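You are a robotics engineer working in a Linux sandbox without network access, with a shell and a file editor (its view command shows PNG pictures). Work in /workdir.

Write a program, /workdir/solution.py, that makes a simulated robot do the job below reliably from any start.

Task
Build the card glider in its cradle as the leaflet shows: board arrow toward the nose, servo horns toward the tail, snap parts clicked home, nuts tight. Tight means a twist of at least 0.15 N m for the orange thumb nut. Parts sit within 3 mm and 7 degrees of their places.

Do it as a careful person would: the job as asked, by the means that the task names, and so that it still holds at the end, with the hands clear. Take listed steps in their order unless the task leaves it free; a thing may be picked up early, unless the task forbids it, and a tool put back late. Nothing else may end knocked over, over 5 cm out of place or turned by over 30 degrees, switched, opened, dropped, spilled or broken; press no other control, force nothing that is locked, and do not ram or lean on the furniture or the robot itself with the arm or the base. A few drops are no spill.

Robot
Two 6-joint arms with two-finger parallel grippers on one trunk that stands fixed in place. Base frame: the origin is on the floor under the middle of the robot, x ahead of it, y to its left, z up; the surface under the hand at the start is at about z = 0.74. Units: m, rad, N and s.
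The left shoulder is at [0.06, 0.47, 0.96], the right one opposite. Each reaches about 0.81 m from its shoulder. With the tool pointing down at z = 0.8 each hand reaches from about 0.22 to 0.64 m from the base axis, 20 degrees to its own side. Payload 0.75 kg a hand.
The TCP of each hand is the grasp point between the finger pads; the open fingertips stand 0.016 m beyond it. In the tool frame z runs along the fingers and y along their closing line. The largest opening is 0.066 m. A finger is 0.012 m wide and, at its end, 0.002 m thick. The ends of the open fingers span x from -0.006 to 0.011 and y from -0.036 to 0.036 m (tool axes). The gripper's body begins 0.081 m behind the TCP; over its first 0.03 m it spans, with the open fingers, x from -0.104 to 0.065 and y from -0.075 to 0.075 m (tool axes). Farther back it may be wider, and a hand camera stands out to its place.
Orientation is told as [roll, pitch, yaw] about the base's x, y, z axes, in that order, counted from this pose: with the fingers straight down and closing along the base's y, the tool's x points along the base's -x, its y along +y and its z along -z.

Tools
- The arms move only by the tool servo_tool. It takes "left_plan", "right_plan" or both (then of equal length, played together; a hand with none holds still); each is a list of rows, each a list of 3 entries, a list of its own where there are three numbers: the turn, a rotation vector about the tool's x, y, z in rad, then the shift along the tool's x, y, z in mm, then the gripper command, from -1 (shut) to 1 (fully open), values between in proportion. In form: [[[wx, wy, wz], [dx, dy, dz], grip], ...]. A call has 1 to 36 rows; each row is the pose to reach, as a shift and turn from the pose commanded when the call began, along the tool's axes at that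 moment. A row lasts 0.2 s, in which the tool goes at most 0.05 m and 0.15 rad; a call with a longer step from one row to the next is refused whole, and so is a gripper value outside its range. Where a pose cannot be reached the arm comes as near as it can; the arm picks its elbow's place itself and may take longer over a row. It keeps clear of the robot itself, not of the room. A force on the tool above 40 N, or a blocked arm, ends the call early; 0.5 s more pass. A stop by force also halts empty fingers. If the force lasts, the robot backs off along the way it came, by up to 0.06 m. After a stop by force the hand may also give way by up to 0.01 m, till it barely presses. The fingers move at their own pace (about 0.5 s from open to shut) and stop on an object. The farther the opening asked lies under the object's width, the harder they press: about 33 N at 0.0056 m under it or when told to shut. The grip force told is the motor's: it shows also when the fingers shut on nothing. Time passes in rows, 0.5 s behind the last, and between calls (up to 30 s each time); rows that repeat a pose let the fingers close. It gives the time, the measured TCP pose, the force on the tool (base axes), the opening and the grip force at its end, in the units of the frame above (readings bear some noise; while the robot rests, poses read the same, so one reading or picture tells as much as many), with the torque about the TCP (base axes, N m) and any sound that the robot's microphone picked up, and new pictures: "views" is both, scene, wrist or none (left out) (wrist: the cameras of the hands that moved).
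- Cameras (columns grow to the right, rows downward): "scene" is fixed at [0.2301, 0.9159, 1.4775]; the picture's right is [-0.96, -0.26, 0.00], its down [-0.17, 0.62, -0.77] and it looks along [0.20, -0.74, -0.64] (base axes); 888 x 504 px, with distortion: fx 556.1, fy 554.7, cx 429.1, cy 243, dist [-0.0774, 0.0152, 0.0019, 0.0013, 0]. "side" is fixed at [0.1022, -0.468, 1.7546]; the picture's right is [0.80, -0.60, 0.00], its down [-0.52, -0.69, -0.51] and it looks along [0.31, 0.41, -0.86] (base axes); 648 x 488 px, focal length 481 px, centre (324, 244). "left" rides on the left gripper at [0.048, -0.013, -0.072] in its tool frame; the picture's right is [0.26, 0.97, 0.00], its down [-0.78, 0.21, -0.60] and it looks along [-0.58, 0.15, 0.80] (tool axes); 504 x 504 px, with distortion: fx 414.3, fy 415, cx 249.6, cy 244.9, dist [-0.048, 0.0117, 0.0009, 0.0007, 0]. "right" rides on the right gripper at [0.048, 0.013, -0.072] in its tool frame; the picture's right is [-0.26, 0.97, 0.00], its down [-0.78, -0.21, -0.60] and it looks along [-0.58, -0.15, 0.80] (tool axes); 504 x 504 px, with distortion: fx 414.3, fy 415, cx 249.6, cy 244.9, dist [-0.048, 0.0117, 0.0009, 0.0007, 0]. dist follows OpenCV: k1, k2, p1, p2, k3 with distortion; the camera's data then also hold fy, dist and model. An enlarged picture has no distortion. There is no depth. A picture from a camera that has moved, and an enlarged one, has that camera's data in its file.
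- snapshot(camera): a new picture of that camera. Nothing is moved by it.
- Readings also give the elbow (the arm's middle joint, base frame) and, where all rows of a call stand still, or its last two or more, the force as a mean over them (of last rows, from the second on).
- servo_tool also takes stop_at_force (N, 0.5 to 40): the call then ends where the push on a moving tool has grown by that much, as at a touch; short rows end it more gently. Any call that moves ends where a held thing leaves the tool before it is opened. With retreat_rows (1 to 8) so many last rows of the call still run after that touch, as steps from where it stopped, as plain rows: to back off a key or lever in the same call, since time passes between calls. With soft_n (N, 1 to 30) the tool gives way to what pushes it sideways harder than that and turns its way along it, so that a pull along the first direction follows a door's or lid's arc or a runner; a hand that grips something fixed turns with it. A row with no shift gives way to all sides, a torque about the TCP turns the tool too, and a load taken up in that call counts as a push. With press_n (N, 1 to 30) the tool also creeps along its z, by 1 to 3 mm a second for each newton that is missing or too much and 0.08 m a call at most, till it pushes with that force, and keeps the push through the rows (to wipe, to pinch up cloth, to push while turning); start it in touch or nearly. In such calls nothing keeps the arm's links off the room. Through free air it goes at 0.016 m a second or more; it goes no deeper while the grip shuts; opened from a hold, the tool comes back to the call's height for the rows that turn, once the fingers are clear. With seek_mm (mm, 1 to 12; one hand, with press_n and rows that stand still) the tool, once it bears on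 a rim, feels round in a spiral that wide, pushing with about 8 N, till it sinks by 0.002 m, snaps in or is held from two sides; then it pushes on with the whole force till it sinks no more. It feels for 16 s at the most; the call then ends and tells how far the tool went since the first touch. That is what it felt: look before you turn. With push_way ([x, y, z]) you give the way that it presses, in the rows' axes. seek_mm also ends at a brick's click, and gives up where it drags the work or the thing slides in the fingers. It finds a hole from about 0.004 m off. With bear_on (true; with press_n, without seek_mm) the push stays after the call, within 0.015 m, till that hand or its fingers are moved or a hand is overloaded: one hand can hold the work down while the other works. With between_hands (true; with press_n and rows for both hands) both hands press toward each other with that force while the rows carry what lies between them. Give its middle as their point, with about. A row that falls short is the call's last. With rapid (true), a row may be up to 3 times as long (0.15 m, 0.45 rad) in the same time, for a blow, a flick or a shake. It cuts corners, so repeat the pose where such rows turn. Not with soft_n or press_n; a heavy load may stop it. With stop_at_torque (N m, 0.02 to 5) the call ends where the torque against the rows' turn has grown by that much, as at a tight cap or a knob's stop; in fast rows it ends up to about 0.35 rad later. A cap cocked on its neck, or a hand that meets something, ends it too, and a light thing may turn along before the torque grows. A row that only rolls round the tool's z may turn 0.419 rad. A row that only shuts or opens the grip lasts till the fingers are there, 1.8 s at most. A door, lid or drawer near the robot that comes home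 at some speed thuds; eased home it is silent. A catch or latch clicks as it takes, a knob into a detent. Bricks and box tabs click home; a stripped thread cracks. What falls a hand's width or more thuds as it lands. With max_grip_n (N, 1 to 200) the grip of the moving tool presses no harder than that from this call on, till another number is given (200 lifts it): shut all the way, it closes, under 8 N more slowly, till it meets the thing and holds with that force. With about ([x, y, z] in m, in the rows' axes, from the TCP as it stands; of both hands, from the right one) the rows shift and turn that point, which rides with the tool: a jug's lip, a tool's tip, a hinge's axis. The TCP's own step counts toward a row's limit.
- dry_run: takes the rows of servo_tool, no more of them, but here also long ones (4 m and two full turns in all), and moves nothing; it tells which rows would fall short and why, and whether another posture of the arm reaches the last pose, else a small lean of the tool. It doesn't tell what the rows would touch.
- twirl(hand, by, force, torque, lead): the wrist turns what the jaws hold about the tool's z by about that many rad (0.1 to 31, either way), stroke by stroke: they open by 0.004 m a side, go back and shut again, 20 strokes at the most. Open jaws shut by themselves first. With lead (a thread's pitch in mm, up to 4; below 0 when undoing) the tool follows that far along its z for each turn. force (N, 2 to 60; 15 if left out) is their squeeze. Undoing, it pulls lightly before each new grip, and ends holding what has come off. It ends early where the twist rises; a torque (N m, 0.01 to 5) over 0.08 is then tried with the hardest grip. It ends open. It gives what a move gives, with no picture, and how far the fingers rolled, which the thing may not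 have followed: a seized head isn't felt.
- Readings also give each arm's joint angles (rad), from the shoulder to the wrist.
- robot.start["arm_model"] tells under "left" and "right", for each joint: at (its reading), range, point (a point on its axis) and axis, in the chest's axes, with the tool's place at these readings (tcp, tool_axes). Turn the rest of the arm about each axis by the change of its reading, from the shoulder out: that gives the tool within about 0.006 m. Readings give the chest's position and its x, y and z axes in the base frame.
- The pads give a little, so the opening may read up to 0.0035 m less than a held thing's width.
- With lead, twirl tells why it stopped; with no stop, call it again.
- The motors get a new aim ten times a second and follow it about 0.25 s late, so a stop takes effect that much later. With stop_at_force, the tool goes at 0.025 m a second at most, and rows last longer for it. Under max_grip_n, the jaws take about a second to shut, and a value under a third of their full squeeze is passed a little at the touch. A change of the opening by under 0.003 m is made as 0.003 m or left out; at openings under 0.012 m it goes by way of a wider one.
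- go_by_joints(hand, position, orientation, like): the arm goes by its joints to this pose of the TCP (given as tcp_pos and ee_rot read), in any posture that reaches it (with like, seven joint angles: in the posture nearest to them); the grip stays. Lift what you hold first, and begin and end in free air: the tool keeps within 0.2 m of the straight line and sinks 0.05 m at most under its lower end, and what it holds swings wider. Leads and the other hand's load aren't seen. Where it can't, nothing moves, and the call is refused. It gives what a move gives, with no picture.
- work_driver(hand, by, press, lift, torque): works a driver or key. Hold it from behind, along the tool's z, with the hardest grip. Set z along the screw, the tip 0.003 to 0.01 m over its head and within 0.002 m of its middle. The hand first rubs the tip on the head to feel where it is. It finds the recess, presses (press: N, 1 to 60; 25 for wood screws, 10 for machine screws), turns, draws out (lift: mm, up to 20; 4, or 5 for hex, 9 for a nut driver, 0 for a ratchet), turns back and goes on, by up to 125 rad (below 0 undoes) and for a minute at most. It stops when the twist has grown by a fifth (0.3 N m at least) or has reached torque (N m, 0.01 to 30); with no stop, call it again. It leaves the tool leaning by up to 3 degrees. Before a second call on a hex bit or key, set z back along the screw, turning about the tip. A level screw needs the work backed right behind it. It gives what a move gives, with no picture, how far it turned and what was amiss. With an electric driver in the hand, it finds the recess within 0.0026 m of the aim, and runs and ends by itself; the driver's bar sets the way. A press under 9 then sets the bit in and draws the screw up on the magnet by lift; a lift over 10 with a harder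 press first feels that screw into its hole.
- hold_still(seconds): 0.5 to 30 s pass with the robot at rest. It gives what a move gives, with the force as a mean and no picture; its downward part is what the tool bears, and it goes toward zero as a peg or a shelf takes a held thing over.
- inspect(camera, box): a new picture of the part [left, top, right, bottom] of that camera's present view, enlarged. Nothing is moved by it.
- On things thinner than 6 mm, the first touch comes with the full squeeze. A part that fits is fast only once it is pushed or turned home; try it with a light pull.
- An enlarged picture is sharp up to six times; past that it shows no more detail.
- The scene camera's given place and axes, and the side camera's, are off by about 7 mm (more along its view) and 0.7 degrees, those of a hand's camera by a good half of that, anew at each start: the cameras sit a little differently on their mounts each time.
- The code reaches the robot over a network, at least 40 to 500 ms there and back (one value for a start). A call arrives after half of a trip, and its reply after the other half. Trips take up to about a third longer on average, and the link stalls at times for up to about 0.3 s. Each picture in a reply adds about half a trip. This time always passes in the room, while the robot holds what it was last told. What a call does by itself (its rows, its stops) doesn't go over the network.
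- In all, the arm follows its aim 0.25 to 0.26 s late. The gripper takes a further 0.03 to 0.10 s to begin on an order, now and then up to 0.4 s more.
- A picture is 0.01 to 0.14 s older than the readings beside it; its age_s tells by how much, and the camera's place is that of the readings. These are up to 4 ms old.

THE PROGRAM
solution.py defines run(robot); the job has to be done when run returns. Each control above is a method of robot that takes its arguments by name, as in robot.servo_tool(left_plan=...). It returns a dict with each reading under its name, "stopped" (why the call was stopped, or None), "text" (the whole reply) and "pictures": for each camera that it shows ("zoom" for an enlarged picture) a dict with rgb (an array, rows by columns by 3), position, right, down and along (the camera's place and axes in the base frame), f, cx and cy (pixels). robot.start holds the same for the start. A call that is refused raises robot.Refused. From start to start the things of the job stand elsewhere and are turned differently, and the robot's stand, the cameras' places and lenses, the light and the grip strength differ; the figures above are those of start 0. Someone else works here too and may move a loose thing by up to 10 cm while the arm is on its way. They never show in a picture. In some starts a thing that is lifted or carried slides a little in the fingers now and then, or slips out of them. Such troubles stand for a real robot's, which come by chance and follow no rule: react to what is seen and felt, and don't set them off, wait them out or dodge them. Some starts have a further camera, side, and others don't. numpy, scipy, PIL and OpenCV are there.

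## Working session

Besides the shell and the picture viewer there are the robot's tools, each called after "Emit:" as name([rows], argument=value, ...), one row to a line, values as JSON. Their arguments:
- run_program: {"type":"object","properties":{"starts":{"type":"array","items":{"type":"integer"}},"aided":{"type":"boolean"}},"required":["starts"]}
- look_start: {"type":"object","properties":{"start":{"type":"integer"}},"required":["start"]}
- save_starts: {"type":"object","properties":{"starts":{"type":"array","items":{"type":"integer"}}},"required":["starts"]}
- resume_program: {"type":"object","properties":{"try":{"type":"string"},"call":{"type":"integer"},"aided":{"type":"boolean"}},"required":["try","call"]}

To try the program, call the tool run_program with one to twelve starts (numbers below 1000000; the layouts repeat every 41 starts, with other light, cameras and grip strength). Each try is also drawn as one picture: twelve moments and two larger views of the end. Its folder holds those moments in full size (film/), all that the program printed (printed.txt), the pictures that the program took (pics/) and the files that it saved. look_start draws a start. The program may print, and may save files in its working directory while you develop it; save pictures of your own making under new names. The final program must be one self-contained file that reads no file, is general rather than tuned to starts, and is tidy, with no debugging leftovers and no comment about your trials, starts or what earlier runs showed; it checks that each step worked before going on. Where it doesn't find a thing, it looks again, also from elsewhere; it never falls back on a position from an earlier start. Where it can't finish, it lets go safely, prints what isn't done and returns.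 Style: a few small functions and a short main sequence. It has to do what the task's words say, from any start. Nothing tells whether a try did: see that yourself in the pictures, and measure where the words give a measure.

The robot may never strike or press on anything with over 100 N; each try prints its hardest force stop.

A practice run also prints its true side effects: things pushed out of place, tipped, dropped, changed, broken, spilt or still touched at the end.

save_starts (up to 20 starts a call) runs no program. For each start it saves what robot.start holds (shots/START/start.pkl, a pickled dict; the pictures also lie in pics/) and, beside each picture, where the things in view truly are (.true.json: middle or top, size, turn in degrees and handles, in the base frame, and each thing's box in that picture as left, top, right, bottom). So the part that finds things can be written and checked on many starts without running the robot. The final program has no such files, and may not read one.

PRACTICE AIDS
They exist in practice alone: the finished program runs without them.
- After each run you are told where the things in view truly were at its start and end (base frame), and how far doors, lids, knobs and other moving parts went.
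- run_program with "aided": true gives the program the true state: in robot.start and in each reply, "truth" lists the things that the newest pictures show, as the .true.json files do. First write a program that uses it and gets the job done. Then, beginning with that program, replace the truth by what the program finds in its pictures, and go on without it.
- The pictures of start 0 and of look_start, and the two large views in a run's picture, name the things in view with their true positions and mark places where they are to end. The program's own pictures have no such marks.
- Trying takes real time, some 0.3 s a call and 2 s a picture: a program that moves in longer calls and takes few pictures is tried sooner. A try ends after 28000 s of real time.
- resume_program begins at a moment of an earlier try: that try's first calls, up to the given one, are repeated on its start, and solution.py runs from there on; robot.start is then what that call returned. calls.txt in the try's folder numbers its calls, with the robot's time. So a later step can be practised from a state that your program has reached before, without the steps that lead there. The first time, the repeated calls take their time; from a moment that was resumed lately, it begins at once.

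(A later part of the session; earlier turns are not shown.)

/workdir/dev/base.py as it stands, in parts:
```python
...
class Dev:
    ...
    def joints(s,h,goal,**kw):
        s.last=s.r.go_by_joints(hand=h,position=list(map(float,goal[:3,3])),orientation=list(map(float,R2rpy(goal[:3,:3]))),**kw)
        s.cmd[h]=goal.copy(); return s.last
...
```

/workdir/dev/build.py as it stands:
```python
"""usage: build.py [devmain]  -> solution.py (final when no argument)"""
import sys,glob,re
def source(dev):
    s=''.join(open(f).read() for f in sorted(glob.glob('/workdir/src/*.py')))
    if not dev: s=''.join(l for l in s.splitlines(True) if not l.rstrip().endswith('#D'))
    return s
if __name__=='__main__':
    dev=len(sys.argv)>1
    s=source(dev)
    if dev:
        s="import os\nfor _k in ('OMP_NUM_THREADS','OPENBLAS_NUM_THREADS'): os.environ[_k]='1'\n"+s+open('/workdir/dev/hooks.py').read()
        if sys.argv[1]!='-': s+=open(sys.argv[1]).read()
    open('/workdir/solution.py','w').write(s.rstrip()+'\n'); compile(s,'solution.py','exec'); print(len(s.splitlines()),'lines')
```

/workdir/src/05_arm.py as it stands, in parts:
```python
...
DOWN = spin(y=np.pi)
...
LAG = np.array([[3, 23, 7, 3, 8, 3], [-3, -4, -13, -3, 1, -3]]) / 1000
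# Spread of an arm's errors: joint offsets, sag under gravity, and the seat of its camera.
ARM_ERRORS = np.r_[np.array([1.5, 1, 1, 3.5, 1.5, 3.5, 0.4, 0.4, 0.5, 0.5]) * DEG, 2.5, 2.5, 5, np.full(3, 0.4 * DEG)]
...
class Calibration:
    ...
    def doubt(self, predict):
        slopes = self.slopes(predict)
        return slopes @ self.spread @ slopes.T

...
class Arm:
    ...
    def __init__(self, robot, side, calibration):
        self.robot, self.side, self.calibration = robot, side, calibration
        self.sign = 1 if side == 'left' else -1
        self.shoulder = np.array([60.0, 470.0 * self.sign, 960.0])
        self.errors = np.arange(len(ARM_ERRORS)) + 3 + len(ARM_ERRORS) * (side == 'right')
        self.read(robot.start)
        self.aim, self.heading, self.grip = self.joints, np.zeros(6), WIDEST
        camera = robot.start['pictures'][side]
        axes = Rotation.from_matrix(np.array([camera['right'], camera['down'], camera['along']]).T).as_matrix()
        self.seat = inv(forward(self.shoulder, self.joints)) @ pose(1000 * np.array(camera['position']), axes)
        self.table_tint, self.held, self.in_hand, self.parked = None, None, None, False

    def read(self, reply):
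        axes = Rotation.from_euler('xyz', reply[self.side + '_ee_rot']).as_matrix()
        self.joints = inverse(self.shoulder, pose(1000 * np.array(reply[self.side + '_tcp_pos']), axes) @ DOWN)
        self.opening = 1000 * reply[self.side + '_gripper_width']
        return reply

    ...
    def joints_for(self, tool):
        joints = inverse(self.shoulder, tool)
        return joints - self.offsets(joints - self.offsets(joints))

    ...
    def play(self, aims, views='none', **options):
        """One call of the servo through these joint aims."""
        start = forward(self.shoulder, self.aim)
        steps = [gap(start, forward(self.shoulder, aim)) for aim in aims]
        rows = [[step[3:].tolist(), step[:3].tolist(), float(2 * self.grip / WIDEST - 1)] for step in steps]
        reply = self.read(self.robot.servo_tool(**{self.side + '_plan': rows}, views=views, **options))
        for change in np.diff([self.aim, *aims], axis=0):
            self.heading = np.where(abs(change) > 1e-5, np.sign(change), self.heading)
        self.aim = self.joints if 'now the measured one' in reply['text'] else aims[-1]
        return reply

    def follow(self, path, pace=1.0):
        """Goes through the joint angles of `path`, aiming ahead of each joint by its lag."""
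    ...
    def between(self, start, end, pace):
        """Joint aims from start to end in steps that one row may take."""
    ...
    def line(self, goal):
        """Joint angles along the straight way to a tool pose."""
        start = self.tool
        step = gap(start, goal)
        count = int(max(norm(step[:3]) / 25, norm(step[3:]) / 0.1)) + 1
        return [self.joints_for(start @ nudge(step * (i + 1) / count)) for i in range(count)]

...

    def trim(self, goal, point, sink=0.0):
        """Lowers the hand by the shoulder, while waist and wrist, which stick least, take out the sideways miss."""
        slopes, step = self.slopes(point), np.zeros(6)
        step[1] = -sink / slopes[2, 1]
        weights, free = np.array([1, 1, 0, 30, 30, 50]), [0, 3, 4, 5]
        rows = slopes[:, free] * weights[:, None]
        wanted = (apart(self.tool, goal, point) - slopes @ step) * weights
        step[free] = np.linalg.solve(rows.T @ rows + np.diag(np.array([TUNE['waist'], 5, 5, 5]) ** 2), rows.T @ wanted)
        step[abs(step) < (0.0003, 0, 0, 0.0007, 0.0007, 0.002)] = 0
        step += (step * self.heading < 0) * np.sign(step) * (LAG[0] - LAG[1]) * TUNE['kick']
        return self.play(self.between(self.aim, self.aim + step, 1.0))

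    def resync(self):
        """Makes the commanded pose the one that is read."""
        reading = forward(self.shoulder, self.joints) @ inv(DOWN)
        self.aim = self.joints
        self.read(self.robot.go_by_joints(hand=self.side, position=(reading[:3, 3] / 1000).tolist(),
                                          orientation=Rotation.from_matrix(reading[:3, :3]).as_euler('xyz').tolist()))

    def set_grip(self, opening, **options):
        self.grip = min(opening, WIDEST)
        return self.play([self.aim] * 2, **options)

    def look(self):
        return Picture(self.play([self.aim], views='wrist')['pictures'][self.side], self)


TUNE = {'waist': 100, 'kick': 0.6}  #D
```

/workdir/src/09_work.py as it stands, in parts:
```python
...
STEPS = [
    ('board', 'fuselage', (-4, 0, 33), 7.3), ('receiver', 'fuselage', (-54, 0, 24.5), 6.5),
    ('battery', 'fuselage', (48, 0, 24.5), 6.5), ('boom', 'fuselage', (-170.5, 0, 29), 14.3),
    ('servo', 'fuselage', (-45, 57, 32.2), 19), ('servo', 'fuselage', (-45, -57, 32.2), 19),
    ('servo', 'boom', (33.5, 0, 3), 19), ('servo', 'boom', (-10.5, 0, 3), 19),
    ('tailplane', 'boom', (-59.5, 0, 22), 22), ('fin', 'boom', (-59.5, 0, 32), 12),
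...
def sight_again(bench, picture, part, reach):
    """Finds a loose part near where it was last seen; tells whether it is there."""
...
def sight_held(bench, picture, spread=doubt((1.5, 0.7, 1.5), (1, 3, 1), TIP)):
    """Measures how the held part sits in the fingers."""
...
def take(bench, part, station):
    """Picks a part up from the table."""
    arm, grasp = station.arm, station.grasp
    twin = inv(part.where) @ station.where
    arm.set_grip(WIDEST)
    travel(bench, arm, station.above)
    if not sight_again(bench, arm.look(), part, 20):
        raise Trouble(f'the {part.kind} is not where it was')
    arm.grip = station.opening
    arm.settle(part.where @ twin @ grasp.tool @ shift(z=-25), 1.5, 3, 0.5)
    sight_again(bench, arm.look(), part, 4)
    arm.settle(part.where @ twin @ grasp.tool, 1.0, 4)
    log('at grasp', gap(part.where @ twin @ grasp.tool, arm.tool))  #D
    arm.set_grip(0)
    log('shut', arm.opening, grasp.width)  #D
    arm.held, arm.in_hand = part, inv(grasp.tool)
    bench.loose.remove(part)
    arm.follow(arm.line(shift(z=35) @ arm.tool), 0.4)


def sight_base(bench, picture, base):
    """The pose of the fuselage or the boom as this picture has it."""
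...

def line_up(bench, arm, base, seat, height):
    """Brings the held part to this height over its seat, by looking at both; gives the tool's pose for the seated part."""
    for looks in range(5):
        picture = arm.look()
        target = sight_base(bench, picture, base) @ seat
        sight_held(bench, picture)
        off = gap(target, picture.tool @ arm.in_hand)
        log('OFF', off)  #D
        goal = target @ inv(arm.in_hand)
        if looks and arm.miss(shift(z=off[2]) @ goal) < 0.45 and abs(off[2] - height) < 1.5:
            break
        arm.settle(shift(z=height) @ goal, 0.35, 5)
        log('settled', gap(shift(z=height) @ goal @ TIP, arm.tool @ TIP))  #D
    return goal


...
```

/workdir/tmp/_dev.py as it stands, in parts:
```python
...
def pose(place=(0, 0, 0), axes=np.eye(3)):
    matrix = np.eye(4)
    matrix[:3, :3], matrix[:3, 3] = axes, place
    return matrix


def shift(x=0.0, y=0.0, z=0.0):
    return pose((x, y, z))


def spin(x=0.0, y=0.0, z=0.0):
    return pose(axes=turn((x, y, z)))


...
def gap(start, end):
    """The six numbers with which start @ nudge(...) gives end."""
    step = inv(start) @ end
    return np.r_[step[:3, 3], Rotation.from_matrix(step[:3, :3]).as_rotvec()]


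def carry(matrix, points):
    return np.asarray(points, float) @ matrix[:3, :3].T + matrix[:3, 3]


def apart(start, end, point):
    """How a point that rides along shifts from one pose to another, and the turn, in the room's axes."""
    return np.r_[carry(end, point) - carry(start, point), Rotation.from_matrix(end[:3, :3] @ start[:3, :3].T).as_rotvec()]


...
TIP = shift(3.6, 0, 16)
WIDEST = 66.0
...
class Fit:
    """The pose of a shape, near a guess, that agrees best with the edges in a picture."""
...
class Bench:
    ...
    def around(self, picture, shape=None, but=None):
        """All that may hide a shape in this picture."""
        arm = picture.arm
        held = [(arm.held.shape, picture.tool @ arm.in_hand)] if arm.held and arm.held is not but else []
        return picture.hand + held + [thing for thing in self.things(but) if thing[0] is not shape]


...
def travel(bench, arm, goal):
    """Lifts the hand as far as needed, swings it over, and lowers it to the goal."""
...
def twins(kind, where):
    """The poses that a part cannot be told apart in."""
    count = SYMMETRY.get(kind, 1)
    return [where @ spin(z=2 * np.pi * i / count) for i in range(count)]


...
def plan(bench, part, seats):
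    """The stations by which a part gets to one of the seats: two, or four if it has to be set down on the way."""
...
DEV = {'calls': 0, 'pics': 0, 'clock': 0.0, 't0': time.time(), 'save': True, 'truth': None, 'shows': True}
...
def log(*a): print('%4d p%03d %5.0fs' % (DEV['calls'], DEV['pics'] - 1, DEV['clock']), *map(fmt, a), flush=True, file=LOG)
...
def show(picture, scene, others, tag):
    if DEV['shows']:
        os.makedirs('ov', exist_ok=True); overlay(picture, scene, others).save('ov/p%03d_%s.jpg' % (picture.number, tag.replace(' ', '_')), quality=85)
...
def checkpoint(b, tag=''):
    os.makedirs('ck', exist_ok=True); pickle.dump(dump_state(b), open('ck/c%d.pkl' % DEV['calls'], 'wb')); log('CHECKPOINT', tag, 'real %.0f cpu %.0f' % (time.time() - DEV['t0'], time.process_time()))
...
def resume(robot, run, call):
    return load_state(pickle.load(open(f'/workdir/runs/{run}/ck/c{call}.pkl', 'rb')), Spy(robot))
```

```bash
cd /workdir; cat runs/015_start*/log.txt | cut -c17- | grep ' V' | sort | cut -c1-150; grep -A1 "'gain': 0}" runs/015_start3/log.txt | cut -c17-
```

```text
 V {'gain': 0.35, 'full': True} left 0.87 first [ 2.38 -1.58] rms [1.25 0.85] std [1.05 0.67] dz 1.38
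 V {'gain': 0.35, 'full': True} left 0.99 first [-0.81  0.35] rms [1.   0.63] std [0.92 0.46] dz 1.51
 V {'gain': 0.35, 'full': True} left 1.14 first [-0.77 -1.77] rms [1.13 0.86] std [1.12 0.68] dz 1.12
 V {'gain': 0.35, 'full': True} left 1.48 first [-0.8  -0.51] rms [1.31 0.75] std [1.3  0.46] dz 1.26
 V {'gain': 0.35, 'full': True} right 0.80 first [0.18 0.59] rms [0.39 0.92] std [0.39 0.74] dz 0.96
 V {'gain': 0.35, 'full': True} right 0.94 first [1.94 0.1 ] rms [0.56 0.73] std [0.56 0.65] dz 1.13
 V {'gain': 0.35, 'full': True} right 1.18 first [-0.16  0.12] rms [0.83 0.86] std [0.79 0.8 ] dz 0.84
 V {'gain': 0.35, 'full': True} right 1.52 first [-0.58  1.08] rms [1.1  0.55] std [1.1  0.53] dz 1.10
 V {'gain': 0.35} left 0.86 first [ 0.71 -0.48] rms [0.91 0.73] std [0.71 0.46] dz 0.92
 V {'gain': 0.35} left 0.95 first [ 1.92 -0.15] rms [0.79 0.24] std [0.74 0.23] dz 1.21
 V {'gain': 0.35} left 1.11 first [2.94 0.31] rms [0.78 0.8 ] std [0.67 0.57] dz 1.16
 V {'gain': 0.35} left 1.47 first [-0.52  1.23] rms [0.72 1.01] std [0.72 0.6 ] dz 0.55
 V {'gain': 0.35} right 0.76 first [-0.25  0.81] rms [0.59 0.4 ] std [0.58 0.07] dz 0.96
 V {'gain': 0.35} right 0.92 first [-0.61 -1.35] rms [1.1  0.55] std [0.4  0.36] dz 0.56
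 V {'gain': 0.35} right 1.17 first [-1.36 -0.3 ] rms [0.75 0.62] std [0.72 0.56] dz 1.24
 V {'gain': 0.35} right 1.52 first [-0.72  1.  ] rms [0.99 0.28] std [0.81 0.17] dz 1.09
 V {'gain': 0.5, 'tail': 4} left 0.87 first [2.02 0.01] rms [0.23 0.34] std [0.23 0.33] dz 0.91
 V {'gain': 0.5, 'tail': 4} left 0.97 first [-0.87 -3.36] rms [0.82 0.35] std [0.72 0.24] dz 0.73
 V {'gain': 0.5, 'tail': 4} left 1.13 first [ 0.65 -0.22] rms [0.84 0.29] std [0.6  0.25] dz 0.88
 V {'gain': 0.5, 'tail': 4} left 1.47 first [-1.15 -0.52] rms [0.88 0.5 ] std [0.88 0.28] dz 1.08
 V {'gain': 0.5, 'tail': 4} right 0.76 first [ 1.07 -0.26] rms [0.58 0.7 ] std [0.4  0.51] dz 1.13
 V {'gain': 0.5, 'tail': 4} right 0.91 first [ 1.67 -0.65] rms [0.81 0.4 ] std [0.72 0.38] dz 1.22
 V {'gain': 0.5, 'tail': 4} right 1.16 first [-0.31 -1.39] rms [0.7  0.65] std [0.7  0.51] dz 1.01
 V {'gain': 0.5, 'tail': 4} right 1.52 first [-0.99  0.27] rms [0.76 0.65] std [0.72 0.46] dz 0.94
 V {'gain': 0.65} left 0.86 first [0.99 0.4 ] rms [0.91 0.32] std [0.88 0.27] dz 0.84
 V {'gain': 0.65} left 0.97 first [-0.11 -0.62] rms [1.   0.59] std [0.67 0.45] dz 0.34
 V {'gain': 0.65} left 1.13 first [-0.01  1.37] rms [1.61 0.49] std [1.59 0.36] dz 1.20
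 V {'gain': 0.65} left 1.47 first [-0.29 -0.34] rms [0.63 0.68] std [0.49 0.64] dz 0.68
 V {'gain': 0.65} right 0.76 first [0.39 0.31] rms [1.06 0.52] std [1.06 0.35] dz 0.85
 V {'gain': 0.65} right 0.91 first [ 0.15 -1.97] rms [1.   0.83] std [0.87 0.83] dz 0.92
 V {'gain': 0.65} right 1.17 first [-0.57 -1.  ] rms [0.8 0.5] std [0.78 0.46] dz 1.00
 V {'gain': 0.65} right 1.52 first [-0.47  0.51] rms [0.49 0.47] std [0.48 0.33] dz 1.30
 V {'gain': 0} left 0.87 first [ 0.38 -1.18] rms [0.74 1.51] std [0.74 0.16] dz 1.15
 V {'gain': 0} left 0.97 first [-0.31 -0.95] rms [1.73 2.15] std [1.01 0.4 ] dz 1.39
 V {'gain': 0} left 1.11 first [ 1.87 -0.75] rms [4.41 0.25] std [0.56 0.21] dz 0.79
 V {'gain': 0} left 1.47 first [-0.92 -0.71] rms [1.87 0.7 ] std [0.88 0.15] dz 0.81
 V {'gain': 0} right 0.76 first [1.7  1.18] rms [1.37 2.33] std [0.79 0.2 ] dz 0.98
 V {'gain': 0} right 0.93 first [-0.32 -1.  ] rms [0.42 1.72] std [0.39 0.23] dz 1.10
 V {'gain': 0} right 1.17 first [ 1.64 -1.24] rms [0.5  1.77] std [0.48 0.11] dz 0.64
 V {'gain': 0} right 1.52 first [-0.65 -0.17] rms [2.38 0.29] std [0.68 0.29] dz 0.88
 V {'gain': 0} left 0.87 first [ 0.38 -1.18] rms [0.74 1.51] std [0.74 0.16] dz 1.15
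       r [0.4, -0.0, -0.0, -0.8, 0.7, 1.0, -1.7, -0.6, -0.1, 0.0, 0.4, 0.3, 0.1] t [-1.2, -1.1, -1.1, -1.3, -1.3, -1.3, -1.8, -1.5, -1.5, -1.5, -1.4, -1.7, -1.5]

 V {'gain': 0} left 1.47 first [-0.92 -0.71] rms [1.87 0.7 ] std [0.88 0.15] dz 0.81
       r [-0.9, -1.1, -0.8, -1.5, -1.2, -0.7, -0.5, -1.2, -1.3, -1.5, -2.5, -3.0, -2.9] t [-0.7, -0.6, -0.6, -0.6, -0.6, -0.4, -0.5, -0.7, -0.6, -0.8, -0.9, -0.8, -0.8]

 V {'gain': 0} right 1.52 first [-0.65 -0.17] rms [2.38 0.29] std [0.68 0.29] dz 0.88
       r [-0.6, -1.9, -2.2, -2.3, -2.3, -3.1, -2.7, -2.8, -2.8, -2.2, -2.1, -1.7, -0.8] t [-0.2, 0.1, 0.3, 0.4, 0.3, 0.4, 0.2, 0.1, 0.2, -0.0, -0.1, -0.2, -0.6]

 V {'gain': 0} right 0.76 first [1.7  1.18] rms [1.37 2.33] std [0.79 0.2 ] dz 0.98
       r [1.7, 1.5, 1.3, 1.0, -0.3, -0.6, -1.3, -1.5, -2.1, -2.0, -1.4, -1.3, 0.4] t [1.2, 1.5, 1.4, 1.6, 2.1, 2.0, 2.1, 2.2, 2.5, 2.5, 2.6, 2.5, 2.3]
```

```bash
cd /workdir; ls pics old tmp/ov 2>/dev/null | head -60; ls runs/003_start0 runs/003_start0/pics | head -40; grep -rl -i "click" runs/*/log.txt runs/*/printed.txt 2>/dev/null
```

```text
old:
src0

pics:

tmp/ov:
p000_cradle.jpg
p000_leaflet.jpg
p000_parts.jpg
p001_cradle.jpg
p001_leaflet.jpg
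p001_parts.jpg
runs/003_start0:
calls.txt
film
film.png
pics
printed.txt
solution.py
z1.png

runs/003_start0/pics:
000_left.json
000_left.png
000_right.json
000_right.png
000_scene.json
000_scene.png
000_side.json
000_side.png
001_zoom.json
001_zoom.png
003_left.json
003_left.png
004_zoom.json
004_zoom.png
005_zoom.json
005_zoom.png
006_zoom.json
006_zoom.png
007_zoom.json
007_zoom.png
008_zoom.json
008_zoom.png
```

```bash
cd /workdir; cat runs/003_start0/calls.txt | cut -c1-150; python dev/mont.py 2>&1 | head -3; cat dev/mont.py
```

```text
1 0.1 s inspect
2 1.9 s go_by_joints
3 2.0 s snapshot
4 2.2 s inspect
5 2.4 s inspect
6 2.6 s inspect
7 2.7 s inspect
8 2.9 s inspect
Traceback (most recent call last):
  File "/workdir/dev/mont.py", line 16, in <module>
    mont(sys.argv[4:],sys.argv[1],int(sys.argv[2]),int(sys.argv[3]))
import sys,pickle,glob
from PIL import Image, ImageDraw
def load(f):
    if f.endswith('.pkl'): return Image.fromarray(pickle.load(open(f,'rb'))['pic']['rgb'])
    return Image.open(f).convert('RGB')
def mont(fs,out,cols=3,rot=0,scale=1):
    ims=[load(f).rotate(rot) if isinstance(f,str) else f for f in fs]
    if scale!=1: ims=[i.resize((int(i.width*scale),int(i.height*scale)),Image.LANCZOS) for i in ims]
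    W=max(i.width for i in ims);H=max(i.height for i in ims)
    o=Image.new('RGB',(cols*W,((len(ims)+cols-1)//cols)*H))
    for i,im in enumerate(ims):
        if isinstance(fs[i],str): ImageDraw.Draw(im).text((3,3),fs[i].split('/')[-1][:40],fill=(255,255,0))
        o.paste(im,((i%cols)*W,(i//cols)*H))
    o.save(out)
if __name__=='__main__':
    mont(sys.argv[4:],sys.argv[1],int(sys.argv[2]),int(sys.argv[3]))
```

View /workdir/runs/003_start0/pics/004_zoom.png

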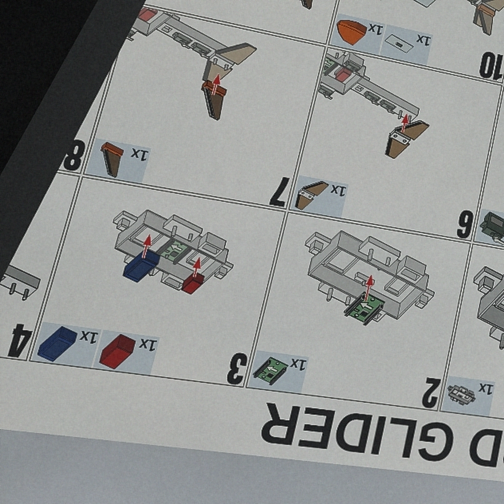

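```bash
cd /workdir; python - <<'E'
s=open('src/05_arm.py').read()
a=s.index("    def trim(self"); b=s.index("    def resync")
s=s[:a]+'''    def trim(self, goal, point, sink=0.0):
        """Lowers the hand by the shoulder, while waist and wrist, which stick least, halve the sideways miss."""
        slopes, step = self.slopes(point), np.zeros(6)
        step[1] = -sink / slopes[2, 1]
        weights, free = np.array([1, 1, 0, 30, 30, 50]), [0, 3, 4, 5]
        rows = slopes[:, free] * weights[:, None]
        wanted = (apart(self.tool, goal, point) / 2 - slopes @ step) * weights
        step[free] = np.linalg.solve(rows.T @ rows + np.diag(np.array([100, 5, 5, 5]) ** 2), rows.T @ wanted)
        return self.play(self.between(self.aim, self.aim + step, 1.0) + [self.aim + step] * 3)

'''+s[b:]
s=s.replace("TUNE = {'waist': 100, 'kick': 0.6}  #D\n","")
s=s.replace("""        for change in np.diff([self.aim, *aims], axis=0):
            self.heading = np.where(abs(change) > 1e-5, np.sign(change), self.heading)
""","").replace("self.aim, self.heading, self.grip = self.joints, np.zeros(6), WIDEST","self.aim, self.grip = self.joints, WIDEST")
open('src/05_arm.py','w').write(s)
E
cat > dev/m_k.py <<'E'
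def run(robot):
    b = resume(robot, '011_start3', 47); arm = b.arms[0]; P = np.array([3.6, 0, 16])
    heading = np.arctan2(*(carry(b.cradle, (-165, 0, 8)) - arm.shoulder)[1::-1])
    goal = pose(carry(b.cradle, (-165, 0, 8))) @ spin(z=heading) @ spin(y=-0.2) @ DOWN @ inv(TIP)
    arm.set_grip(0)
    travel(b, arm, shift(z=40) @ goal); arm.follow(arm.line(shift(z=8) @ goal), 0.4)
    for k in range(9):
        arm.trim(goal, P, 2.0); log(apart(goal, arm.tool, P), np.round(1000 * (arm.joints - arm.aim)), DEV['last']['left_force'])
    DEV['tag'] = 'k'
    K = np.array([43, 265, 227, 10.4, 37, 10.4]) * 1000; base = arm.aim; J = arm.slopes(P)
    def go(aim):
        r = arm.play(arm.between(arm.aim, aim, 0.2) + [aim] * 5); tau = J.T @ np.r_[r['left_force'], 1000 * np.array(r['left_ft_torque'])] / 1000
        log(apart(goal, arm.tool, P), np.round(1000 * (arm.joints - arm.aim)), r['left_force'], r['left_ft_torque'], 'tau', tau)
    for f in (5, 10, 15, 20):
        go(base + J[:3].T @ (0, 0, -f) / K)
    mid = arm.aim
    for j, d in ((0, 0.04), (3, 0.06), (4, 0.025), (2, 0.012), (5, 0.03)):
        log('joint', j)
        for s in (1, -1, 0): go(mid + np.eye(6)[j] * d * s)
    for f in (25, 15, 5, 0):
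        go(base + J[:3].T @ (0, 0, -f) / K)
    arm.follow(arm.line(shift(z=40) @ goal), 0.4)
E
python dev/build.py dev/m_k.py
```

```text
1289 lines
```

Emit:
resume_program(try="011_start3", call=47, aided=true)

```text
start 3: the program ran to its end; ended at 206 s after 37 calls; force stops 2, the hardest at 55 N; side effects: none; picture: runs/016_start3/film.png
truly, at the start (base frame, m): glider battery middle [0.625, -0.277, 0.751], turned 135.0 degrees; glider receiver middle [0.578, 0.198, 0.75], turned -148.0 degrees; card tailplane middle [0.351, 0.562, 0.745], turned 87.0 degrees; glider servo middle [0.34, 0.169, 0.757], turned 27.0 degrees; glider servo middle [0.341, 0.279, 0.757], turned -120.0 degrees; glider servo middle [0.58, 0.141, 0.757], turned 19.0 degrees; glider servo middle [0.366, 0.391, 0.757], turned -67.0 degrees; left card wing middle [0.563, -0.056, 0.745], turned -13.0 degrees; right card wing middle [0.423, -0.201, 0.745], turned -6.0 degrees; glider control board middle [0.549, 0.312, 0.745], turned -152.0 degrees; glider tail boom middle [0.524, 0.444, 0.754], turned 133.0 degrees; card tail fin middle [0.261, 0.382, 0.745], turned -71.0 degrees; glider nose middle [0.364, -0.393, 0.752], turned 158.0 degrees; clear glider hatch middle [0.682, 0.473, 0.751], turned -110.0 degrees; orange thumb nut middle [0.477, -0.342, 0.749], turned 85.0 degrees; orange thumb nut middle [0.547, -0.309, 0.749], turned 143.0 degrees
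truly, at the end (base frame, m): glider battery middle [0.625, -0.277, 0.751], turned 135.0 degrees; glider receiver middle [0.578, 0.198, 0.75], turned -148.0 degrees; card tailplane middle [0.351, 0.562, 0.745], turned 87.0 degrees; glider servo middle [0.34, 0.169, 0.757], turned 27.0 degrees; glider servo middle [0.341, 0.279, 0.757], turned -120.0 degrees; glider servo middle [0.58, 0.141, 0.757], turned 19.0 degrees; glider servo middle [0.366, 0.391, 0.757], turned -67.0 degrees; left card wing middle [0.563, -0.056, 0.745], turned -13.0 degrees; right card wing middle [0.423, -0.201, 0.745], turned -6.0 degrees; glider control board middle [0.549, 0.312, 0.745], turned -152.0 degrees; glider tail boom middle [0.524, 0.444, 0.754], turned 133.0 degrees; card tail fin middle [0.261, 0.382, 0.745], turned -71.0 degrees; glider nose middle [0.364, -0.393, 0.752], turned 158.0 degrees; clear glider hatch middle [0.682, 0.473, 0.751], turned -110.0 degrees; orange thumb nut middle [0.477, -0.342, 0.749], turned 85.0 degrees; orange thumb nut middle [0.547, -0.309, 0.749], turned 143.0 degrees
```

```bash
cd /workdir; ls runs | tail -1; cut -c17- runs/016*/log.txt | cut -c1-200
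```

```text
016_start3
 swing right False 0 38.16
 swing left False 0 29.26
 [-2.91 -0.27 4.75 | -0.07 0.25 0.18] [-6.00 -5.00 -5.00 | -1145.92 343.77 515.66] [-3.0, 1.9, 3.7]
 [-1.88 1.87 2.42 | 0.35 -0.00 0.04] [-5.00 -4.00 -4.00 | -687.55 572.96 343.77] [-3.9, 1.7, 3.2]
 [0.02 -0.19 1.13 | -0.39 -0.40 -0.08] [-3.00 -4.00 -4.00 | -1375.10 171.89 1031.32] [-1.0, 0.4, 4.2]
 [0.64 -0.36 0.83 | -0.48 -0.55 -0.09] [-3.00 -8.00 -4.00 | -1432.39 171.89 1203.21] [-0.6, -0.4, 4.9]
 [0.79 -0.33 0.51 | -0.16 -0.79 0.45] [-7.00 -11.00 -4.00 | -458.37 229.18 -286.48] [-7.7, 5.5, 9.5]
 [0.77 -0.34 0.44 | -0.39 -0.61 -0.13] [-4.00 -15.00 -5.00 | -1145.92 401.07 802.14] [-3.0, 1.3, 13.9]
 [0.87 -0.35 0.34 | -0.39 -0.61 -0.07] [-4.00 -19.00 -5.00 | -1145.92 515.66 802.14] [-9.3, 5.1, 15.5]
 [0.87 -0.35 0.34 | -0.39 -0.61 -0.07] [-4.00 -23.00 -5.00 | -1088.62 630.25 802.14] [-8.2, 5.3, 19.1]
 [0.87 -0.45 0.25 | -0.39 -0.61 -0.07] [-4.00 -27.00 -5.00 | -1088.62 744.85 802.14] [-9.5, 5.1, 23.6]
 [0.87 -0.40 0.24 | -0.45 -0.70 -0.08] [-3.00 -37.00 -9.00 | -1088.62 229.18 859.44] [-3.4, 1.3, 27.6] [0.28, 0.61, -0.01] tau [-0.32 -11.50 -4.75 | -7.25 15.20 -0.54]
 [0.82 -0.37 0.23 | -0.48 -0.54 -0.10] [-3.00 -45.00 -16.00 | -1317.80 114.59 1088.62] [-5.4, 2.4, 27.5] [0.12, -0.04, -0.12] tau [-0.48 -11.60 -4.39 | 4.65 6.51 8.05]
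 [0.92 -0.27 0.13 | -0.48 -0.54 -0.10] [-2.00 -54.00 -22.00 | -1375.10 -229.18 1088.62] [-6.7, 4.3, 32.4] [0.01, -0.08, -0.06] tau [0.03 -13.55 -4.83 | 5.65 14.90 4.00]
 [0.96 -0.25 0.04 | -0.39 -0.61 -0.07] [-3.00 -62.00 -27.00 | -1145.92 -572.96 859.44] [-4.8, 2.7, 37.0] [0.07, -0.02, -0.08] tau [-0.17 -16.14 -6.95 | 4.67 -21.15 5.29]
 joint 0
 [1.09 -0.13 0.03 | -0.49 -0.36 0.41] [-42.00 -61.00 -30.00 | -1375.10 -286.48 630.25] [-8.3, -1.2, 35.8] [-0.02, -0.02, -0.16] tau [-2.67 -15.42 -6.28 | -29.92 -9.19 7.78]
 [0.81 -0.34 0.22 | 0.05 -0.76 -0.03] [32.00 -62.00 -28.00 | -171.89 -401.07 -171.89] [3.0, 5.7, 36.5] [0.28, 0.33, 0.05] tau [3.07 -16.57 -8.59 | 43.92 -58.51 -0.67]
 [0.91 -0.28 0.07 | -0.18 -0.60 -0.09] [-5.00 -62.00 -29.00 | -744.85 -401.07 515.66] [2.0, -0.3, 36.9] [0.23, 0.42, -0.11] tau [0.26 -17.19 -9.61 | 8.73 -83.86 6.04]
 joint 3
 [0.95 -0.50 -0.01 | 1.29 -1.59 -2.35] [-17.00 -62.00 -28.00 | -1546.99 -515.66 171.89] [-4.2, -0.4, 37.6] [0.06, 0.19, 0.12] tau [-1.07 -16.69 -7.83 | -24.04 -38.29 -7.82]
 [1.23 0.13 -0.09 | -2.04 0.63 2.54] [11.00 -60.00 -30.00 | -744.85 -286.48 1317.80] [-2.9, 4.4, 38.4] [0.26, 0.08, -0.26] tau [0.80 -16.76 -7.43 | 32.94 -22.97 17.20]
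 [1.28 0.04 -0.07 | -0.54 -0.34 0.74] [-1.00 -61.00 -30.00 | -1317.80 -343.77 286.48] [-1.5, 0.7, 38.3] [0.24, 0.42, 0.04] tau [-0.05 -17.10 -8.46 | -3.57 -44.42 -2.46]
 joint 4
 [1.12 0.16 0.06 | -0.27 -0.24 0.67] [-3.00 -60.00 -33.00 | -1031.32 -1432.39 57.30] [1.4, -0.7, 32.8] [-0.08, -0.26, 0.01] tau [0.07 -15.94 -9.19 | 2.96 -112.77 0.28]
    >> servo_tool stopped in row 4 (left hand): the force on the tool passed its limit at 55 N (the readings are from after the stop); the commanded pose is now the measured one stops so far: 1, the h
 [1.45 0.19 0.65 | -0.39 -0.43 0.55] [0.00 0.00 0.00 | 0.00 0.00 0.00] [0.2, -0.6, 1.0] [0.09, 0.01, -0.06] tau [-0.25 -0.51 -0.40 | 2.56 -5.08 4.14]
    >> servo_tool None stops so far: 1, the hardest at 55 N
 [2.18 0.22 0.05 | 0.08 -0.94 0.39] [-6.00 -61.00 -30.00 | 171.89 -515.66 -802.14] [0.9, -1.8, 35.6] [0.25, 0.44, 0.03] tau [-0.47 -16.52 -9.18 | -9.25 -77.20 -2.10]
 joint 2
    >> servo_tool None stops so far: 1, the hardest at 55 N
 [2.23 0.19 -0.04 | 0.11 -1.09 0.41] [-7.00 -61.00 -41.00 | 401.07 -687.55 -1031.32] [3.9, -2.6, 36.1] [0.23, 0.14, -0.19] tau [-0.28 -17.65 -10.85 | 11.21 -129.73 12.09]
    >> servo_tool None stops so far: 1, the hardest at 55 N
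 [2.25 0.08 -0.06 | 0.13 -0.76 0.39] [-6.00 -59.00 -22.00 | 57.30 -229.18 -687.55] [-6.7, 2.9, 37.7] [0.33, 0.38, -0.11] tau [-0.58 -15.62 -5.91 | 0.97 25.38 6.95]
    >> servo_tool None stops so far: 1, the hardest at 55 N
 [2.16 0.23 0.05 | 0.24 -0.70 0.41] [-7.00 -59.00 -35.00 | 229.18 -57.30 -802.14] [-8.2, 3.9, 35.8] [-0.06, -0.11, -0.04] tau [-0.48 -14.97 -5.28 | -4.52 16.20 2.12]
 joint 5
    >> servo_tool None stops so far: 1, the hardest at 55 N
 [2.25 0.04 -0.07 | 0.28 -0.81 -0.72] [-6.00 -59.00 -35.00 | -57.30 -171.89 -1145.92] [-2.5, 0.0, 37.2] [0.06, 0.14, 0.12] tau [-0.49 -16.81 -8.30 | -14.73 -54.87 -7.26]
    >> servo_tool None stops so far: 1, the hardest at 55 N
 [2.35 0.27 -0.05 | 0.11 -0.71 0.96] [-6.00 -59.00 -35.00 | 229.18 -171.89 401.07] [4.9, -2.9, 37.2] [0.29, 0.54, -0.15] tau [-0.12 -18.00 -11.18 | 5.07 -123.27 8.00]
    >> servo_tool None stops so far: 1, the hardest at 55 N
 [2.23 0.24 -0.06 | 0.03 -0.72 0.94] [-6.00 -59.00 -33.00 | 114.59 -286.48 -1203.21] [-3.7, 0.9, 35.2] [-0.07, -0.07, 0.07] tau [-0.47 -15.80 -7.41 | -11.76 -46.12 -4.44]
    >> servo_tool stopped in row 3 (left hand): the force on the tool passed its limit at 44 N (the readings are from after the stop); the commanded pose is now the measured one stops so far: 2, the h
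 [1.96 0.02 0.40 | -0.16 -0.60 0.90] [0.00 0.00 0.00 | 0.00 0.00 0.00] [-5.6, 2.8, 3.6] [-0.15, -0.14, 0.08] tau [-0.16 -0.56 1.56 | -8.97 55.59 -5.25]
    >> servo_tool None stops so far: 2, the hardest at 55 N
 [2.22 0.13 0.07 | 0.17 -1.00 0.42] [-8.00 -52.00 -25.00 | 458.37 -171.89 -1031.32] [0.8, -1.1, 30.9] [0.23, 0.45, 0.03] tau [-0.22 -14.23 -7.81 | -6.43 -60.58 -2.26]
    >> servo_tool None stops so far: 2, the hardest at 55 N
 [2.23 0.01 0.17 | 0.14 -1.05 0.42] [-8.00 -34.00 -13.00 | 458.37 401.07 -1088.62] [-0.8, -1.2, 24.7] [0.33, 0.49, -0.02] tau [-0.70 -10.96 -5.60 | -7.94 -24.83 1.13]
    >> servo_tool None stops so far: 2, the hardest at 55 N
 [2.18 -0.03 0.24 | -0.03 -1.00 0.38] [-6.00 -26.00 -7.00 | 114.59 630.25 -687.55] [-6.1, 2.1, 19.8] [0.2, 0.42, -0.01] tau [-0.66 -7.47 -1.83 | -10.83 55.24 -0.31]
    >> servo_tool None stops so far: 2, the hardest at 55 N
```

```bash
cd /workdir; python - <<'E'
s=open('src/05_arm.py').read()
a=s.index("    def trim(self"); b=s.index("    def resync")
s=s[:a]+'''    def step_for(self, wanted, point):
        """A small joint step: down by the shoulder, sideways by waist and wrist, which stick least."""
        slopes, step = self.slopes(point), np.zeros(6)
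        step[1] = wanted[2] / slopes[2, 1]
        weights, free = np.array([1, 1, 0, 30, 30, 50]), [0, 3, 4, 5]
        rows = slopes[:, free] * weights[:, None]
        step[free] = np.linalg.solve(rows.T @ rows + np.diag(np.array([100, 5, 5, 5]) ** 2),
                                     rows.T @ ((wanted - slopes @ step) * weights))
        return step

    def move(self, aim, pace=0.15, rests=3):
        return self.play(self.between(self.aim, aim, pace) + [aim] * rests)

    def trim(self, goal, point, sink=0.0):
        """Halves the sideways miss of a point of the tool, and lowers it by `sink`."""
        wanted = apart(self.tool, goal, point) / 2
        wanted[2] = -sink
        return self.move(self.aim + self.step_for(wanted, point))

    def relax(self):
        """Takes all push off the joints."""
        return self.move(self.joints - LAG.mean(0), 0.4, 1)

'''+s[b:]
s=s.replace("# Spread of an arm's errors","STIFFNESS = np.array([75, 265, 227, 30, 100, 10]) * 1000.0\n# Spread of an arm's errors")
open('src/05_arm.py','w').write(s)
s=open('src/09_work.py').read()
a=s.index("    arm.grip = station.opening"); b=s.index("    log('at grasp'")
s=s[:a]+'''    arm.grip = station.opening
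    arm.follow(arm.line(part.where @ twin @ grasp.tool @ shift(z=-28)), 0.5)
    sight_again(bench, arm.look(), part, 4)
    goal = part.where @ twin @ grasp.tool
    for back in (14, 0):
        arm.follow(arm.line(goal @ shift(z=-back)), 0.3)
        for _ in range(3):
            if norm(apart(goal @ shift(z=-back), arm.tool, TIP[:3, 3])[:2]) > 1.0:
                arm.trim(goal @ shift(z=-back), TIP[:3, 3])
'''+s[b:]
a=s.index("def line_up")
s=s[:a]+'''def sight_seat(bench, arm, base, seat):
    """The tool's pose for the seated part, from one picture of both the part and its seat."""
    picture = arm.look()
    target = sight_base(bench, picture, base) @ seat
    sight_held(bench, picture)
    log('OFF', gap(target, picture.tool @ arm.in_hand))  #D
    return target @ inv(arm.in_hand)


def enter(arm, goal, point, entry):
    """Lowers the part and feels about until it sinks into its seat."""
    lead, touches = -1, 0
    for _ in range(30):
        off = apart(goal, arm.tool, point)
        log('   enter', off, 'lead %.0f' % (1000 * (arm.aim - arm.joints)[1]), DEV['last'][arm.side + '_force'])  #D
        if off[2] < entry - 2.5:
            return True
        if off[2] > entry + 1:
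            lead = max(lead, (arm.aim - arm.joints)[1])
        steady = norm(off[:2]) < max(0.8, (off[2] - entry - 1) / 2)
        bearing = (arm.aim - arm.joints)[1] > lead + 0.005
        arm.trim(goal, point, 0 if bearing or not steady and off[2] > entry + 1 else np.clip((off[2] - entry) / 2, 1.3, 4))
    return False


def push_home(arm, goal, point):
    """Pushes the entered part down, harder and harder until it clicks."""
    for _ in range(2):
        arm.move(arm.aim + arm.step_for(np.r_[0, 0, -max(apart(goal, arm.tool, point)[2], 0), 0, 0, 0], point), 0.06, 1)
        log('   slide', apart(goal, arm.tool, point), 'lead %.0f' % (1000 * (arm.aim - arm.joints)[1]), DEV['last'][arm.side + '_force'])  #D
        if (arm.aim - arm.joints)[1] > 0.012:
            break
    for force in (5, 10, 15, 20, 25, 30):
        aim = arm.joints - LAG.mean(0) + arm.slopes(point)[2] * -(force + 4) / STIFFNESS
        reply = arm.move(aim)
        log('   push', force, apart(goal, arm.tool, point), DEV['last'][arm.side + '_force'])  #D
        if 'click' in reply['text'] or reply['stopped']:
            break
    arm.relax()


def let_go(arm, opening):
    arm.set_grip(opening)
    arm.held = None
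    arm.follow(arm.line(shift(z=45) @ arm.tool), 0.4)


'''
open('src/09_work.py','w').write(s)
E
cat > dev/m_a.py <<'E'
def do_step(b, kind, base, at, entry):
    checkpoint(b, kind)
    frame = b.cradle if base == 'fuselage' else b.cradle @ next(p for p in b.fitted if p.kind == 'boom').where
    for part in [p for p in b.loose if p.kind == kind]:
        chain = plan(b, part, twins(kind, frame @ shift(*at)))
        if chain and len(chain) == 2: break
    else: log('no direct plan'); return
    arm = chain[0].arm; seat = inv(frame) @ chain[1].where
    log('PLAN', arm.side, [round(s.cost, 1) for s in chain], np.round(arm.joints_for(chain[1].tool), 2).tolist())
    take(b, part, chain[0])
    sight_held(b, arm.look())
    travel(b, arm, shift(z=entry + 25) @ frame @ seat @ inv(arm.in_hand))
    goal = sight_seat(b, arm, base, seat)
    arm.follow(arm.line(shift(z=entry + 8) @ goal), 0.4)
    goal = sight_seat(b, arm, base, seat); point = carry(arm.in_hand, MATE.get(kind, (0, 0, 0)))
    checkpoint(b, 'lined up')
    if enter(arm, goal, point, entry): push_home(arm, goal, point)
    sight_seat(b, arm, base, seat)
    let_go(arm, chain[1].opening)
    part.where = inv(b.cradle) @ frame @ seat; b.fitted.append(part)
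    arm.set_grip(WIDEST); pic = arm.look(); t = sight_base(b, pic, base) @ seat
    f = Fit(pic, part.shape, t, doubt(2, 2), b.around(pic, but=part), (24, 10, 5)); log('FINAL', f.score, gap(t, f.where)); show(pic, [(part.shape, f.where)], b.around(pic, but=part), 'final')
MATE = {'boom': (69.5, 0, 0), 'nose': (-14, 0, 0)}
def load(robot, run, call):
    b = resume(robot, run, call)
    for arm in b.arms: arm.__dict__.pop('lag', None)
    return b
E
cp dev/m_a.py dev/m_b.py; cat >> dev/m_b.py <<'E'
def run(robot):
    b = load(robot, '011_start3', 47)
    for s in STEPS[:4]: do_step(b, *s)
    checkpoint(b)
E
python dev/build.py dev/m_b.py
```

```text
1342 lines
```

Emit:
resume_program(try="011_start3", call=47, aided=true)

```text
start 3: the program ran to its end; ended at 363 s after 134 calls; force stops 0; side effects: none; picture: runs/017_start3/film.png
truly, at the start (base frame, m): glider battery middle [0.625, -0.277, 0.751], turned 135.0 degrees; glider receiver middle [0.578, 0.198, 0.75], turned -148.0 degrees; card tailplane middle [0.351, 0.562, 0.745], turned 87.0 degrees; glider servo middle [0.34, 0.169, 0.757], turned 27.0 degrees; glider servo middle [0.341, 0.279, 0.757], turned -120.0 degrees; glider servo middle [0.58, 0.141, 0.757], turned 19.0 degrees; glider servo middle [0.366, 0.391, 0.757], turned -67.0 degrees; left card wing middle [0.563, -0.056, 0.745], turned -13.0 degrees; right card wing middle [0.423, -0.201, 0.745], turned -6.0 degrees; glider control board middle [0.549, 0.312, 0.745], turned -152.0 degrees; glider tail boom middle [0.524, 0.444, 0.754], turned 133.0 degrees; card tail fin middle [0.261, 0.382, 0.745], turned -71.0 degrees; glider nose middle [0.364, -0.393, 0.752], turned 158.0 degrees; clear glider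 hatch middle [0.682, 0.473, 0.751], turned -110.0 degrees; orange thumb nut middle [0.477, -0.342, 0.749], turned 85.0 degrees; orange thumb nut middle [0.547, -0.309, 0.749], turned 143.0 degrees
truly, at the end (base frame, m): glider battery middle [0.46, 0.011, 0.776], turned 90.0 degrees; glider receiver middle [0.46, 0.114, 0.775], turned -89.0 degrees; card tailplane middle [0.351, 0.562, 0.745], turned 87.0 degrees; glider servo middle [0.34, 0.169, 0.757], turned 27.0 degrees; glider servo middle [0.341, 0.279, 0.757], turned -120.0 degrees; glider servo middle [0.58, 0.141, 0.757], turned 19.0 degrees; glider servo middle [0.366, 0.391, 0.757], turned -67.0 degrees; left card wing middle [0.563, -0.056, 0.745], turned -13.0 degrees; right card wing middle [0.423, -0.201, 0.745], turned -6.0 degrees; glider control board middle [0.46, 0.063, 0.779], turned -90.0 degrees; glider tail boom middle [0.524, 0.444, 0.754], turned 133.0 degrees; card tail fin middle [0.261, 0.382, 0.745], turned -71.0 degrees; glider nose middle [0.364, -0.393, 0.752], turned 158.0 degrees; clear glider hatch middle [0.682, 0.473, 0.751], turned -110.0 degrees; orange thumb nut middle [0.477, -0.342, 0.749], turned 85.0 degrees; orange thumb nut middle [0.547, -0.309, 0.749], turned 143.0 degrees
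```

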